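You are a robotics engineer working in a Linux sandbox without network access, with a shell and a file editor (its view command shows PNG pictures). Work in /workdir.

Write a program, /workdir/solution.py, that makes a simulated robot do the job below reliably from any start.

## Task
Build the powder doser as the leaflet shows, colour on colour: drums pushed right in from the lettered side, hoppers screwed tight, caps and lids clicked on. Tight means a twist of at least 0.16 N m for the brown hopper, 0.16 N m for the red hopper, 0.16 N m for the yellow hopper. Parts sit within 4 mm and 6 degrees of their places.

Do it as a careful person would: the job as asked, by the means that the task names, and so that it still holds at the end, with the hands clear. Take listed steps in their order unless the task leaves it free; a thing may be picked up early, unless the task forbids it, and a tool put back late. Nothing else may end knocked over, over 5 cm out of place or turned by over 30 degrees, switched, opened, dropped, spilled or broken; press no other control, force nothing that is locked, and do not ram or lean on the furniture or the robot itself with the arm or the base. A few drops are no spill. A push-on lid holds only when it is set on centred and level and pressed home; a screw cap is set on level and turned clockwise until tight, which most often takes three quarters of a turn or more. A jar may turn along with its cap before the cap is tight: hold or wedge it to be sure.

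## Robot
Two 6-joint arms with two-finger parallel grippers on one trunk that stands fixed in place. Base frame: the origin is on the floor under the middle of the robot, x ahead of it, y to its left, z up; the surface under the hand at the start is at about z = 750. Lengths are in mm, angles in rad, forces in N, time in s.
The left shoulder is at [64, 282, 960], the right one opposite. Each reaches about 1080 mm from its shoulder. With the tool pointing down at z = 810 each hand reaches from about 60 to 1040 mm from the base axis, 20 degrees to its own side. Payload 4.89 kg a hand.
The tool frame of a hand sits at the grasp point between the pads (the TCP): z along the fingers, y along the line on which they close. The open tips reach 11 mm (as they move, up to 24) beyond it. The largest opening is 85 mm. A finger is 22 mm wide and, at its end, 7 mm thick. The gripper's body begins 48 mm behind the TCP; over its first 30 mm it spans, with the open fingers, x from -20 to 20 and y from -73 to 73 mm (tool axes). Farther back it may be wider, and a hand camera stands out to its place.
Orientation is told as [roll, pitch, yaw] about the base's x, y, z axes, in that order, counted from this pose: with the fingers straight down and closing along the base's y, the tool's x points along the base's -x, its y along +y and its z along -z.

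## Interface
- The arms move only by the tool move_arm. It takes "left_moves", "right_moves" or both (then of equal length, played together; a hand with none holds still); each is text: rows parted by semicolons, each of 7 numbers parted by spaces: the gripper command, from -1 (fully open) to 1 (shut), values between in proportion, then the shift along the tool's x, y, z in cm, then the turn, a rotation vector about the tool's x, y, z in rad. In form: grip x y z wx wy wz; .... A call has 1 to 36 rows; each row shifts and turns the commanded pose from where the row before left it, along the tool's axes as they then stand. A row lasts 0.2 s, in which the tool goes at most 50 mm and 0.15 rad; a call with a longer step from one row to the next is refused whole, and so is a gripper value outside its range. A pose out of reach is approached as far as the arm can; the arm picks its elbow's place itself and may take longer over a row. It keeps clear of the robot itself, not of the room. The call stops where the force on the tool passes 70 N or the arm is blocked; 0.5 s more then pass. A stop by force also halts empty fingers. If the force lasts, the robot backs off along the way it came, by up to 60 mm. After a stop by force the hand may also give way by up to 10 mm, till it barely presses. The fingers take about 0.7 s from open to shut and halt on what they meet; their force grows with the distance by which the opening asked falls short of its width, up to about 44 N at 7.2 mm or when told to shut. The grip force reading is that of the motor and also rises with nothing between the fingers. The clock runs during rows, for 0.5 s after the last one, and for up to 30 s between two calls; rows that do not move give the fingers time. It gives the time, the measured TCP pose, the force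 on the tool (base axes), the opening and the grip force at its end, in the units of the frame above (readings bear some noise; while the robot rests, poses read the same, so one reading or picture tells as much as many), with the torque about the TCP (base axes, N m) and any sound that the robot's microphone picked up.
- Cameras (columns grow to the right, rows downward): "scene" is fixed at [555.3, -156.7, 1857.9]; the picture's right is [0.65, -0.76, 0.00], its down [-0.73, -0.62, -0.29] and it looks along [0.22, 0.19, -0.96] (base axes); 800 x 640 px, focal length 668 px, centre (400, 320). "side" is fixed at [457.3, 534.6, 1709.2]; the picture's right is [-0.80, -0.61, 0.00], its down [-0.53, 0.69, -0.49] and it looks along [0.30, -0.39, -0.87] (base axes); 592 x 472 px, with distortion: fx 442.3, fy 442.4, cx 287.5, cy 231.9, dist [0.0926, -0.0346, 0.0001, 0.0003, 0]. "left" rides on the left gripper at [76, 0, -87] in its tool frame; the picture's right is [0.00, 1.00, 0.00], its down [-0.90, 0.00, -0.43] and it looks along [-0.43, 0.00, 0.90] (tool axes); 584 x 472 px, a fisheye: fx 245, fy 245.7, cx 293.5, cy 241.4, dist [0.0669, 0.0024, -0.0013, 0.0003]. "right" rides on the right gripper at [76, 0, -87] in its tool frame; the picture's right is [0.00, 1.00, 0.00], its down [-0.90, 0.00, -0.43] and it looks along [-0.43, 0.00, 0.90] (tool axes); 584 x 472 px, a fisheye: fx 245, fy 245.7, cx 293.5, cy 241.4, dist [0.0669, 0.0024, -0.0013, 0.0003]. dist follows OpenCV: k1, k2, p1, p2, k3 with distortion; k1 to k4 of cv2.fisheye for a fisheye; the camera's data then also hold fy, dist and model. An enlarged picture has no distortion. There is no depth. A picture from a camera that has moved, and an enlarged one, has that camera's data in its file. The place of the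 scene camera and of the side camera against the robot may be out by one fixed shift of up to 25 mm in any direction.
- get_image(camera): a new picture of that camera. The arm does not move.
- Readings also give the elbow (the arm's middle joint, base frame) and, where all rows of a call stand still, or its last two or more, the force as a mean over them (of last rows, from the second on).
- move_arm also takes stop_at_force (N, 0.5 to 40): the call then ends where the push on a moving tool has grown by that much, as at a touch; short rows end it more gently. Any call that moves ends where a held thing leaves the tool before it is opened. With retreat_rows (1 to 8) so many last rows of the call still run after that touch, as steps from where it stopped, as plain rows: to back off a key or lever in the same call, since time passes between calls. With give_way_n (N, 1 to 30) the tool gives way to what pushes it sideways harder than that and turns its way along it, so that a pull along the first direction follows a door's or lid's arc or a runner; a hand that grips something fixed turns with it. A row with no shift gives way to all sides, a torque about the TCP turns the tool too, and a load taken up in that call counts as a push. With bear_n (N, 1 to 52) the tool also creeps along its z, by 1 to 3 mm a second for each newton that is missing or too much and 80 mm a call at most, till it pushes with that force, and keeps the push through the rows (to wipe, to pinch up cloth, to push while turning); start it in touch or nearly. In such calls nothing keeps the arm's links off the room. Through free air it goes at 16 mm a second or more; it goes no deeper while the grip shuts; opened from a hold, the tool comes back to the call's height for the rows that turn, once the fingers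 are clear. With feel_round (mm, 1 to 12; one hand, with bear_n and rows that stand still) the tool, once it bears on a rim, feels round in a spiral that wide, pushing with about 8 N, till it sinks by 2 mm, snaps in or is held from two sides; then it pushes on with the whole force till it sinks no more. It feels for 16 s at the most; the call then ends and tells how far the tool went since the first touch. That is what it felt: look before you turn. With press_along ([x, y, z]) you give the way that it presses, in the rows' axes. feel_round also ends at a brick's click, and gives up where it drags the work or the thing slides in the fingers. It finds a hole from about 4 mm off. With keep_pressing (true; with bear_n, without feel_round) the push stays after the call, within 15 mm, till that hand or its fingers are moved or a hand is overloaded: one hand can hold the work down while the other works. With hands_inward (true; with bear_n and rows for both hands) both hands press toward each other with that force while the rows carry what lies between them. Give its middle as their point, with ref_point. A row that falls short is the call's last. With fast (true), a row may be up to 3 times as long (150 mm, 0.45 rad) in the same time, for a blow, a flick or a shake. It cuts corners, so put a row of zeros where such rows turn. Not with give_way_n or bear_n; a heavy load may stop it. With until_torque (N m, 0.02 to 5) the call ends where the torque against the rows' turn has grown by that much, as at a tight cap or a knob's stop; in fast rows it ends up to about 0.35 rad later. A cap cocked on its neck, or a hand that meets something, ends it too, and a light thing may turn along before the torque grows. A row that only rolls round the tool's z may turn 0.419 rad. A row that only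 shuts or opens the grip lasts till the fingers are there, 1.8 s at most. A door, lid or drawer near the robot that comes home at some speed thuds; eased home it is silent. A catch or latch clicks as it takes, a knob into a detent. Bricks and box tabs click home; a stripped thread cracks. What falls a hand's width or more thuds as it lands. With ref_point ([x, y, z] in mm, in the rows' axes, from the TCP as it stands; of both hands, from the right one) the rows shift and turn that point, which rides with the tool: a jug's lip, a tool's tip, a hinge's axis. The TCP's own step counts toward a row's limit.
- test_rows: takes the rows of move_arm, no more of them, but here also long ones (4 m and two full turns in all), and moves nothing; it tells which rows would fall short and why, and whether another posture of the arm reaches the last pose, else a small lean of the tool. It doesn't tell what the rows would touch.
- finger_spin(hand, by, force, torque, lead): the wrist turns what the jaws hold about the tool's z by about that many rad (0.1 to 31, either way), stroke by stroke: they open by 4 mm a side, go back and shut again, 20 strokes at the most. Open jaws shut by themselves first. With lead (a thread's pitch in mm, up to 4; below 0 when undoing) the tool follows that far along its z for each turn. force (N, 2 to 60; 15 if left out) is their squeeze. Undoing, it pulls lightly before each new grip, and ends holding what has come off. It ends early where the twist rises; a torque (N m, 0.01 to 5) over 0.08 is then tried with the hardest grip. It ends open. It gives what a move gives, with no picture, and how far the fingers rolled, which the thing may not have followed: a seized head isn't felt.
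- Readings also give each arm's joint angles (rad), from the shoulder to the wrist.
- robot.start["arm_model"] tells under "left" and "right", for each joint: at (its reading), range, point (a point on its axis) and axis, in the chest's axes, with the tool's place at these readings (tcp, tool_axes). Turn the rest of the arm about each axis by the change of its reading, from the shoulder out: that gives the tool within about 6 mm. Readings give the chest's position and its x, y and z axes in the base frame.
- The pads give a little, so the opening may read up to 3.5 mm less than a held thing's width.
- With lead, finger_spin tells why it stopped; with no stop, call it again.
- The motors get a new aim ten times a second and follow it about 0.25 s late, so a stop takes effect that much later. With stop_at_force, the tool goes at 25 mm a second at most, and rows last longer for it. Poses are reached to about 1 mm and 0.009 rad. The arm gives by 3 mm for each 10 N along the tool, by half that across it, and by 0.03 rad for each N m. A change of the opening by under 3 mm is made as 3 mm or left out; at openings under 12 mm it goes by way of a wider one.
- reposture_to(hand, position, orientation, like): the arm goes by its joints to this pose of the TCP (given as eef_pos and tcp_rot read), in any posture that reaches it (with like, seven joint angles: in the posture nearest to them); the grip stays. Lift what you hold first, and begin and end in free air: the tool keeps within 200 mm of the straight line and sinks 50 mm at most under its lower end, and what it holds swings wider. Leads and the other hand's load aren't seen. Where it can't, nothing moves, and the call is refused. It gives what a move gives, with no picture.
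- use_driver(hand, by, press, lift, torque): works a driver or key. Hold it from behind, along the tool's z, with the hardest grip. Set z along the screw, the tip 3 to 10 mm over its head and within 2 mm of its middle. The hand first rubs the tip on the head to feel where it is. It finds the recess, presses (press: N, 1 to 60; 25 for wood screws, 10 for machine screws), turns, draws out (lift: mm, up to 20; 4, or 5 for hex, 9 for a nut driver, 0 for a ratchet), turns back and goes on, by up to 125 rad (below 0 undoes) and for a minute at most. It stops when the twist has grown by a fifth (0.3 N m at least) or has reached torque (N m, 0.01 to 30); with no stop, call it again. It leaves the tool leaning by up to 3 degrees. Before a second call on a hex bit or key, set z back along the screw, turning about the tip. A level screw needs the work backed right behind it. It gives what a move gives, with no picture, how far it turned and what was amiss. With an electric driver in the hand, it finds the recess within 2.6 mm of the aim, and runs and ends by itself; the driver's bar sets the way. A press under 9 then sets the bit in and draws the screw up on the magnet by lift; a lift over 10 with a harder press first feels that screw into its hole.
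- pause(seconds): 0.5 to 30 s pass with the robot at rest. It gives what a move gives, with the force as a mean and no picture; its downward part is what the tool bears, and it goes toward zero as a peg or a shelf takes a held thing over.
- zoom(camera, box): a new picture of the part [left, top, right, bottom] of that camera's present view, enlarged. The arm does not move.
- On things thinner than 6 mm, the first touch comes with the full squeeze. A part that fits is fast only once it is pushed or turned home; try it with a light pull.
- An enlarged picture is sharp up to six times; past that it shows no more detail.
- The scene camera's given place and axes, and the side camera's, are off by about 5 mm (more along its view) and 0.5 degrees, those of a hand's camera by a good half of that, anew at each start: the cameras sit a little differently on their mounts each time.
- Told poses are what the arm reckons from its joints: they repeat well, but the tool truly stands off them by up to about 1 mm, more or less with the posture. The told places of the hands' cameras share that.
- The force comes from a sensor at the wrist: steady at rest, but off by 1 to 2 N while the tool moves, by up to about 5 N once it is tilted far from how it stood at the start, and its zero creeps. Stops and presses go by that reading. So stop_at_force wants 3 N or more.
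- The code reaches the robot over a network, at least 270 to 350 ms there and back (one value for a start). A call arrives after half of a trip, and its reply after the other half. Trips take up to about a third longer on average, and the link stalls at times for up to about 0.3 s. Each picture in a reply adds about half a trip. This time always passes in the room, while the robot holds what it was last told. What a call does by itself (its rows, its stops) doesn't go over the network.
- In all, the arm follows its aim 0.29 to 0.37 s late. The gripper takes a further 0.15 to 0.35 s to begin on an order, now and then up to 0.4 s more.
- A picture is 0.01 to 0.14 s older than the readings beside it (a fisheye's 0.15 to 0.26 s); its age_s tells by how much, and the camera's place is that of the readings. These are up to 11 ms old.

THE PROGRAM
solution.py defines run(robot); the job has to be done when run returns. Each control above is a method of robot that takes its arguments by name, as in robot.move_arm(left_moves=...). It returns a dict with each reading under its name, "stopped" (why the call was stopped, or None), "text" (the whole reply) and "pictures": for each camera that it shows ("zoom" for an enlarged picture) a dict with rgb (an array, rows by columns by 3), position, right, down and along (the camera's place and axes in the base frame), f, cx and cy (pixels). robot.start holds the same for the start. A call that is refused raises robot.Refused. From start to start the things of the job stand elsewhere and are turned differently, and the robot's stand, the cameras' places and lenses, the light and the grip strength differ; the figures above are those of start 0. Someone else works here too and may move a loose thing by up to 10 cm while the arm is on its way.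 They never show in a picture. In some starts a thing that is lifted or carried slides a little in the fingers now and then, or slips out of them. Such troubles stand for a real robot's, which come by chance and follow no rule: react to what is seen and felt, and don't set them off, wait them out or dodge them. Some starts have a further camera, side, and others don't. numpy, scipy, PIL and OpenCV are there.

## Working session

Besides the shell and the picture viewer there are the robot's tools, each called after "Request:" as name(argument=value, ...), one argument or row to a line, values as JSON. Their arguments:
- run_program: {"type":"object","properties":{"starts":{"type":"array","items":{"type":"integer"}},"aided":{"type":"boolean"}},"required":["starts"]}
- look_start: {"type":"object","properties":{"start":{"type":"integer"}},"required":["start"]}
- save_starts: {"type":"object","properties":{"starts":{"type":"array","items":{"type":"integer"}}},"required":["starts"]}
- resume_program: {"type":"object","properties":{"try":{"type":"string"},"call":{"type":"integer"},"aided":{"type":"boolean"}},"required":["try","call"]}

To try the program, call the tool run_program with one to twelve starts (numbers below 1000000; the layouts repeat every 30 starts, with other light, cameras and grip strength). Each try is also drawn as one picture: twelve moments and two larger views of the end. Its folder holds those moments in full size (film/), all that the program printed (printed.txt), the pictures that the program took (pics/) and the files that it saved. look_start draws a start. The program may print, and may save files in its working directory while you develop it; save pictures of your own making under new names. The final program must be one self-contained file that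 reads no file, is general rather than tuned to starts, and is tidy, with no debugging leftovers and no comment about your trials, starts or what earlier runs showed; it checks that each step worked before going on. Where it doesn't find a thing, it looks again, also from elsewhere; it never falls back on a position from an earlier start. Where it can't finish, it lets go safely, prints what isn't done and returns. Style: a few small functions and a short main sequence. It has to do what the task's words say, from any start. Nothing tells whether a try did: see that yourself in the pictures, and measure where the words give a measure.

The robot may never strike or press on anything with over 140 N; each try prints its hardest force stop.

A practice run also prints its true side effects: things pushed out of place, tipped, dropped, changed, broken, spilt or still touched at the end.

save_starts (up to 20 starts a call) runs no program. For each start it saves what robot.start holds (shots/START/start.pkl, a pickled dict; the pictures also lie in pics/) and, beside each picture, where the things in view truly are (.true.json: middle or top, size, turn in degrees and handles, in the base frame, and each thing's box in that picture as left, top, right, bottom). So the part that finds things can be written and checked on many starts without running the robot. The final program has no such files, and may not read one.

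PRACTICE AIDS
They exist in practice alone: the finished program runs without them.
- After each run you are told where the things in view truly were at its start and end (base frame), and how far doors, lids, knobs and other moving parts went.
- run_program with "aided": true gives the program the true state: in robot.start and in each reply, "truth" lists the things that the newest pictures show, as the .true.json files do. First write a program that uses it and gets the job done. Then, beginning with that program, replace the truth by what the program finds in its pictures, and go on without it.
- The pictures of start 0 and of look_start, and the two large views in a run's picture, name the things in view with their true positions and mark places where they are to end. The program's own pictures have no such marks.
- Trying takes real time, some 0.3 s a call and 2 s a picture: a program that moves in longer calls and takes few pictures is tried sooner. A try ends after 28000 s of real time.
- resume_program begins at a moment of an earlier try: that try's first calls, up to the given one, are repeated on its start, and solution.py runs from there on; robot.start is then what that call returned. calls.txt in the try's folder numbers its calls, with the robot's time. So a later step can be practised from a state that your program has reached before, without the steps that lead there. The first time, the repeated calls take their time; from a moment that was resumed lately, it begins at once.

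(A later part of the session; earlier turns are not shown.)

View /tmp/drum1970.png

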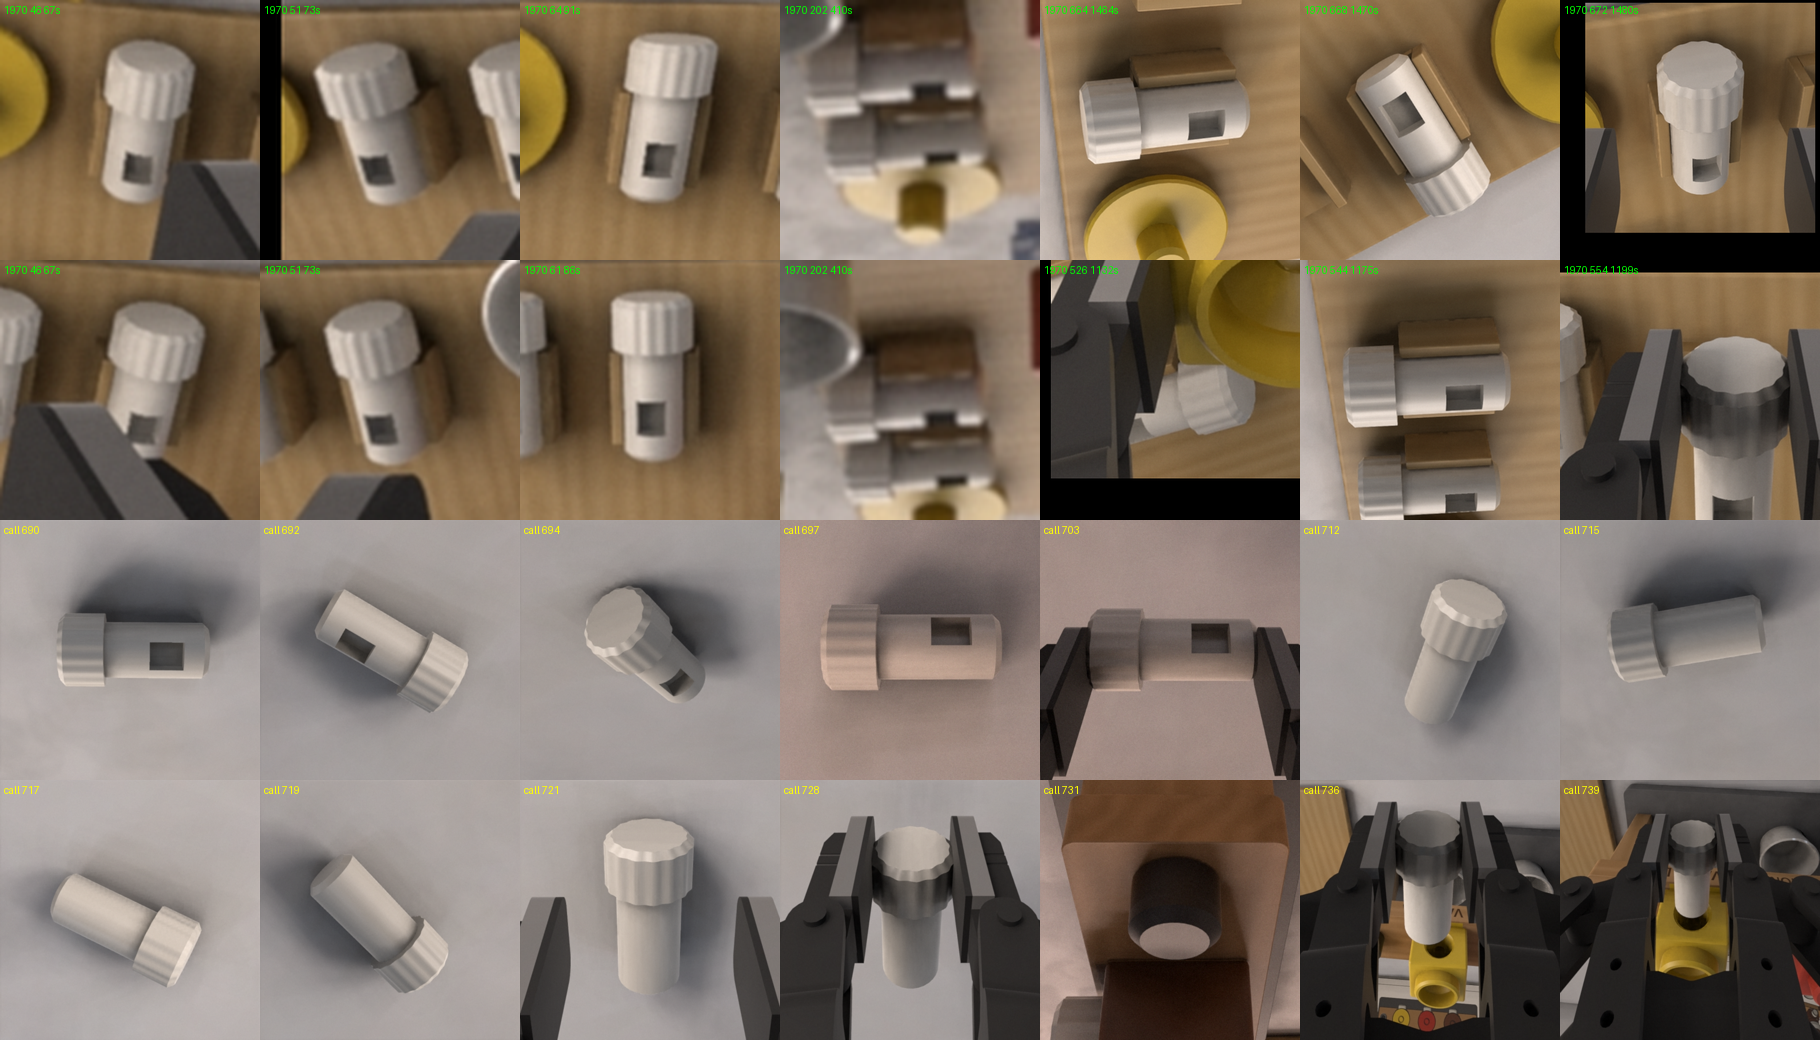

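```bash
cd /workdir && cmp solution.py runs/054_start2217/solution.py && echo "delivered file = tested file" && cat runs/054_start*/printed.txt | sort | uniq -c | sort -rn
```

```text
delivered file = tested file
      9 The doser is built.
      5 Mishap: the cap is not where it was
      3 Mishap: there is no safe way to get at it
      2 Mishap: the fingers met something on their way to the cap
      2 Mishap: the drum slipped out of the fingers
      1 Not done: cap, cap, red housing, brown housing, yellow housing, drum, drum, drum, red hopper, brown hopper, yellow hopper, red lid, brown lid, yellow lid
      1 Mishap: the upright was sliding out of the fingers
      1 Mishap: the red housing was sliding out of the fingers
      1 Mishap: the fingers missed the cap and shut to 0 mm
      1 Mishap: the cup is not where it was
      1 Mishap: the cap slipped out of the fingers
      1 Mishap: the brown lid slipped out of the fingers
      1 Mishap: the bridge slipped out of the fingers
      1 Mishap: the bridge is not where it was
```

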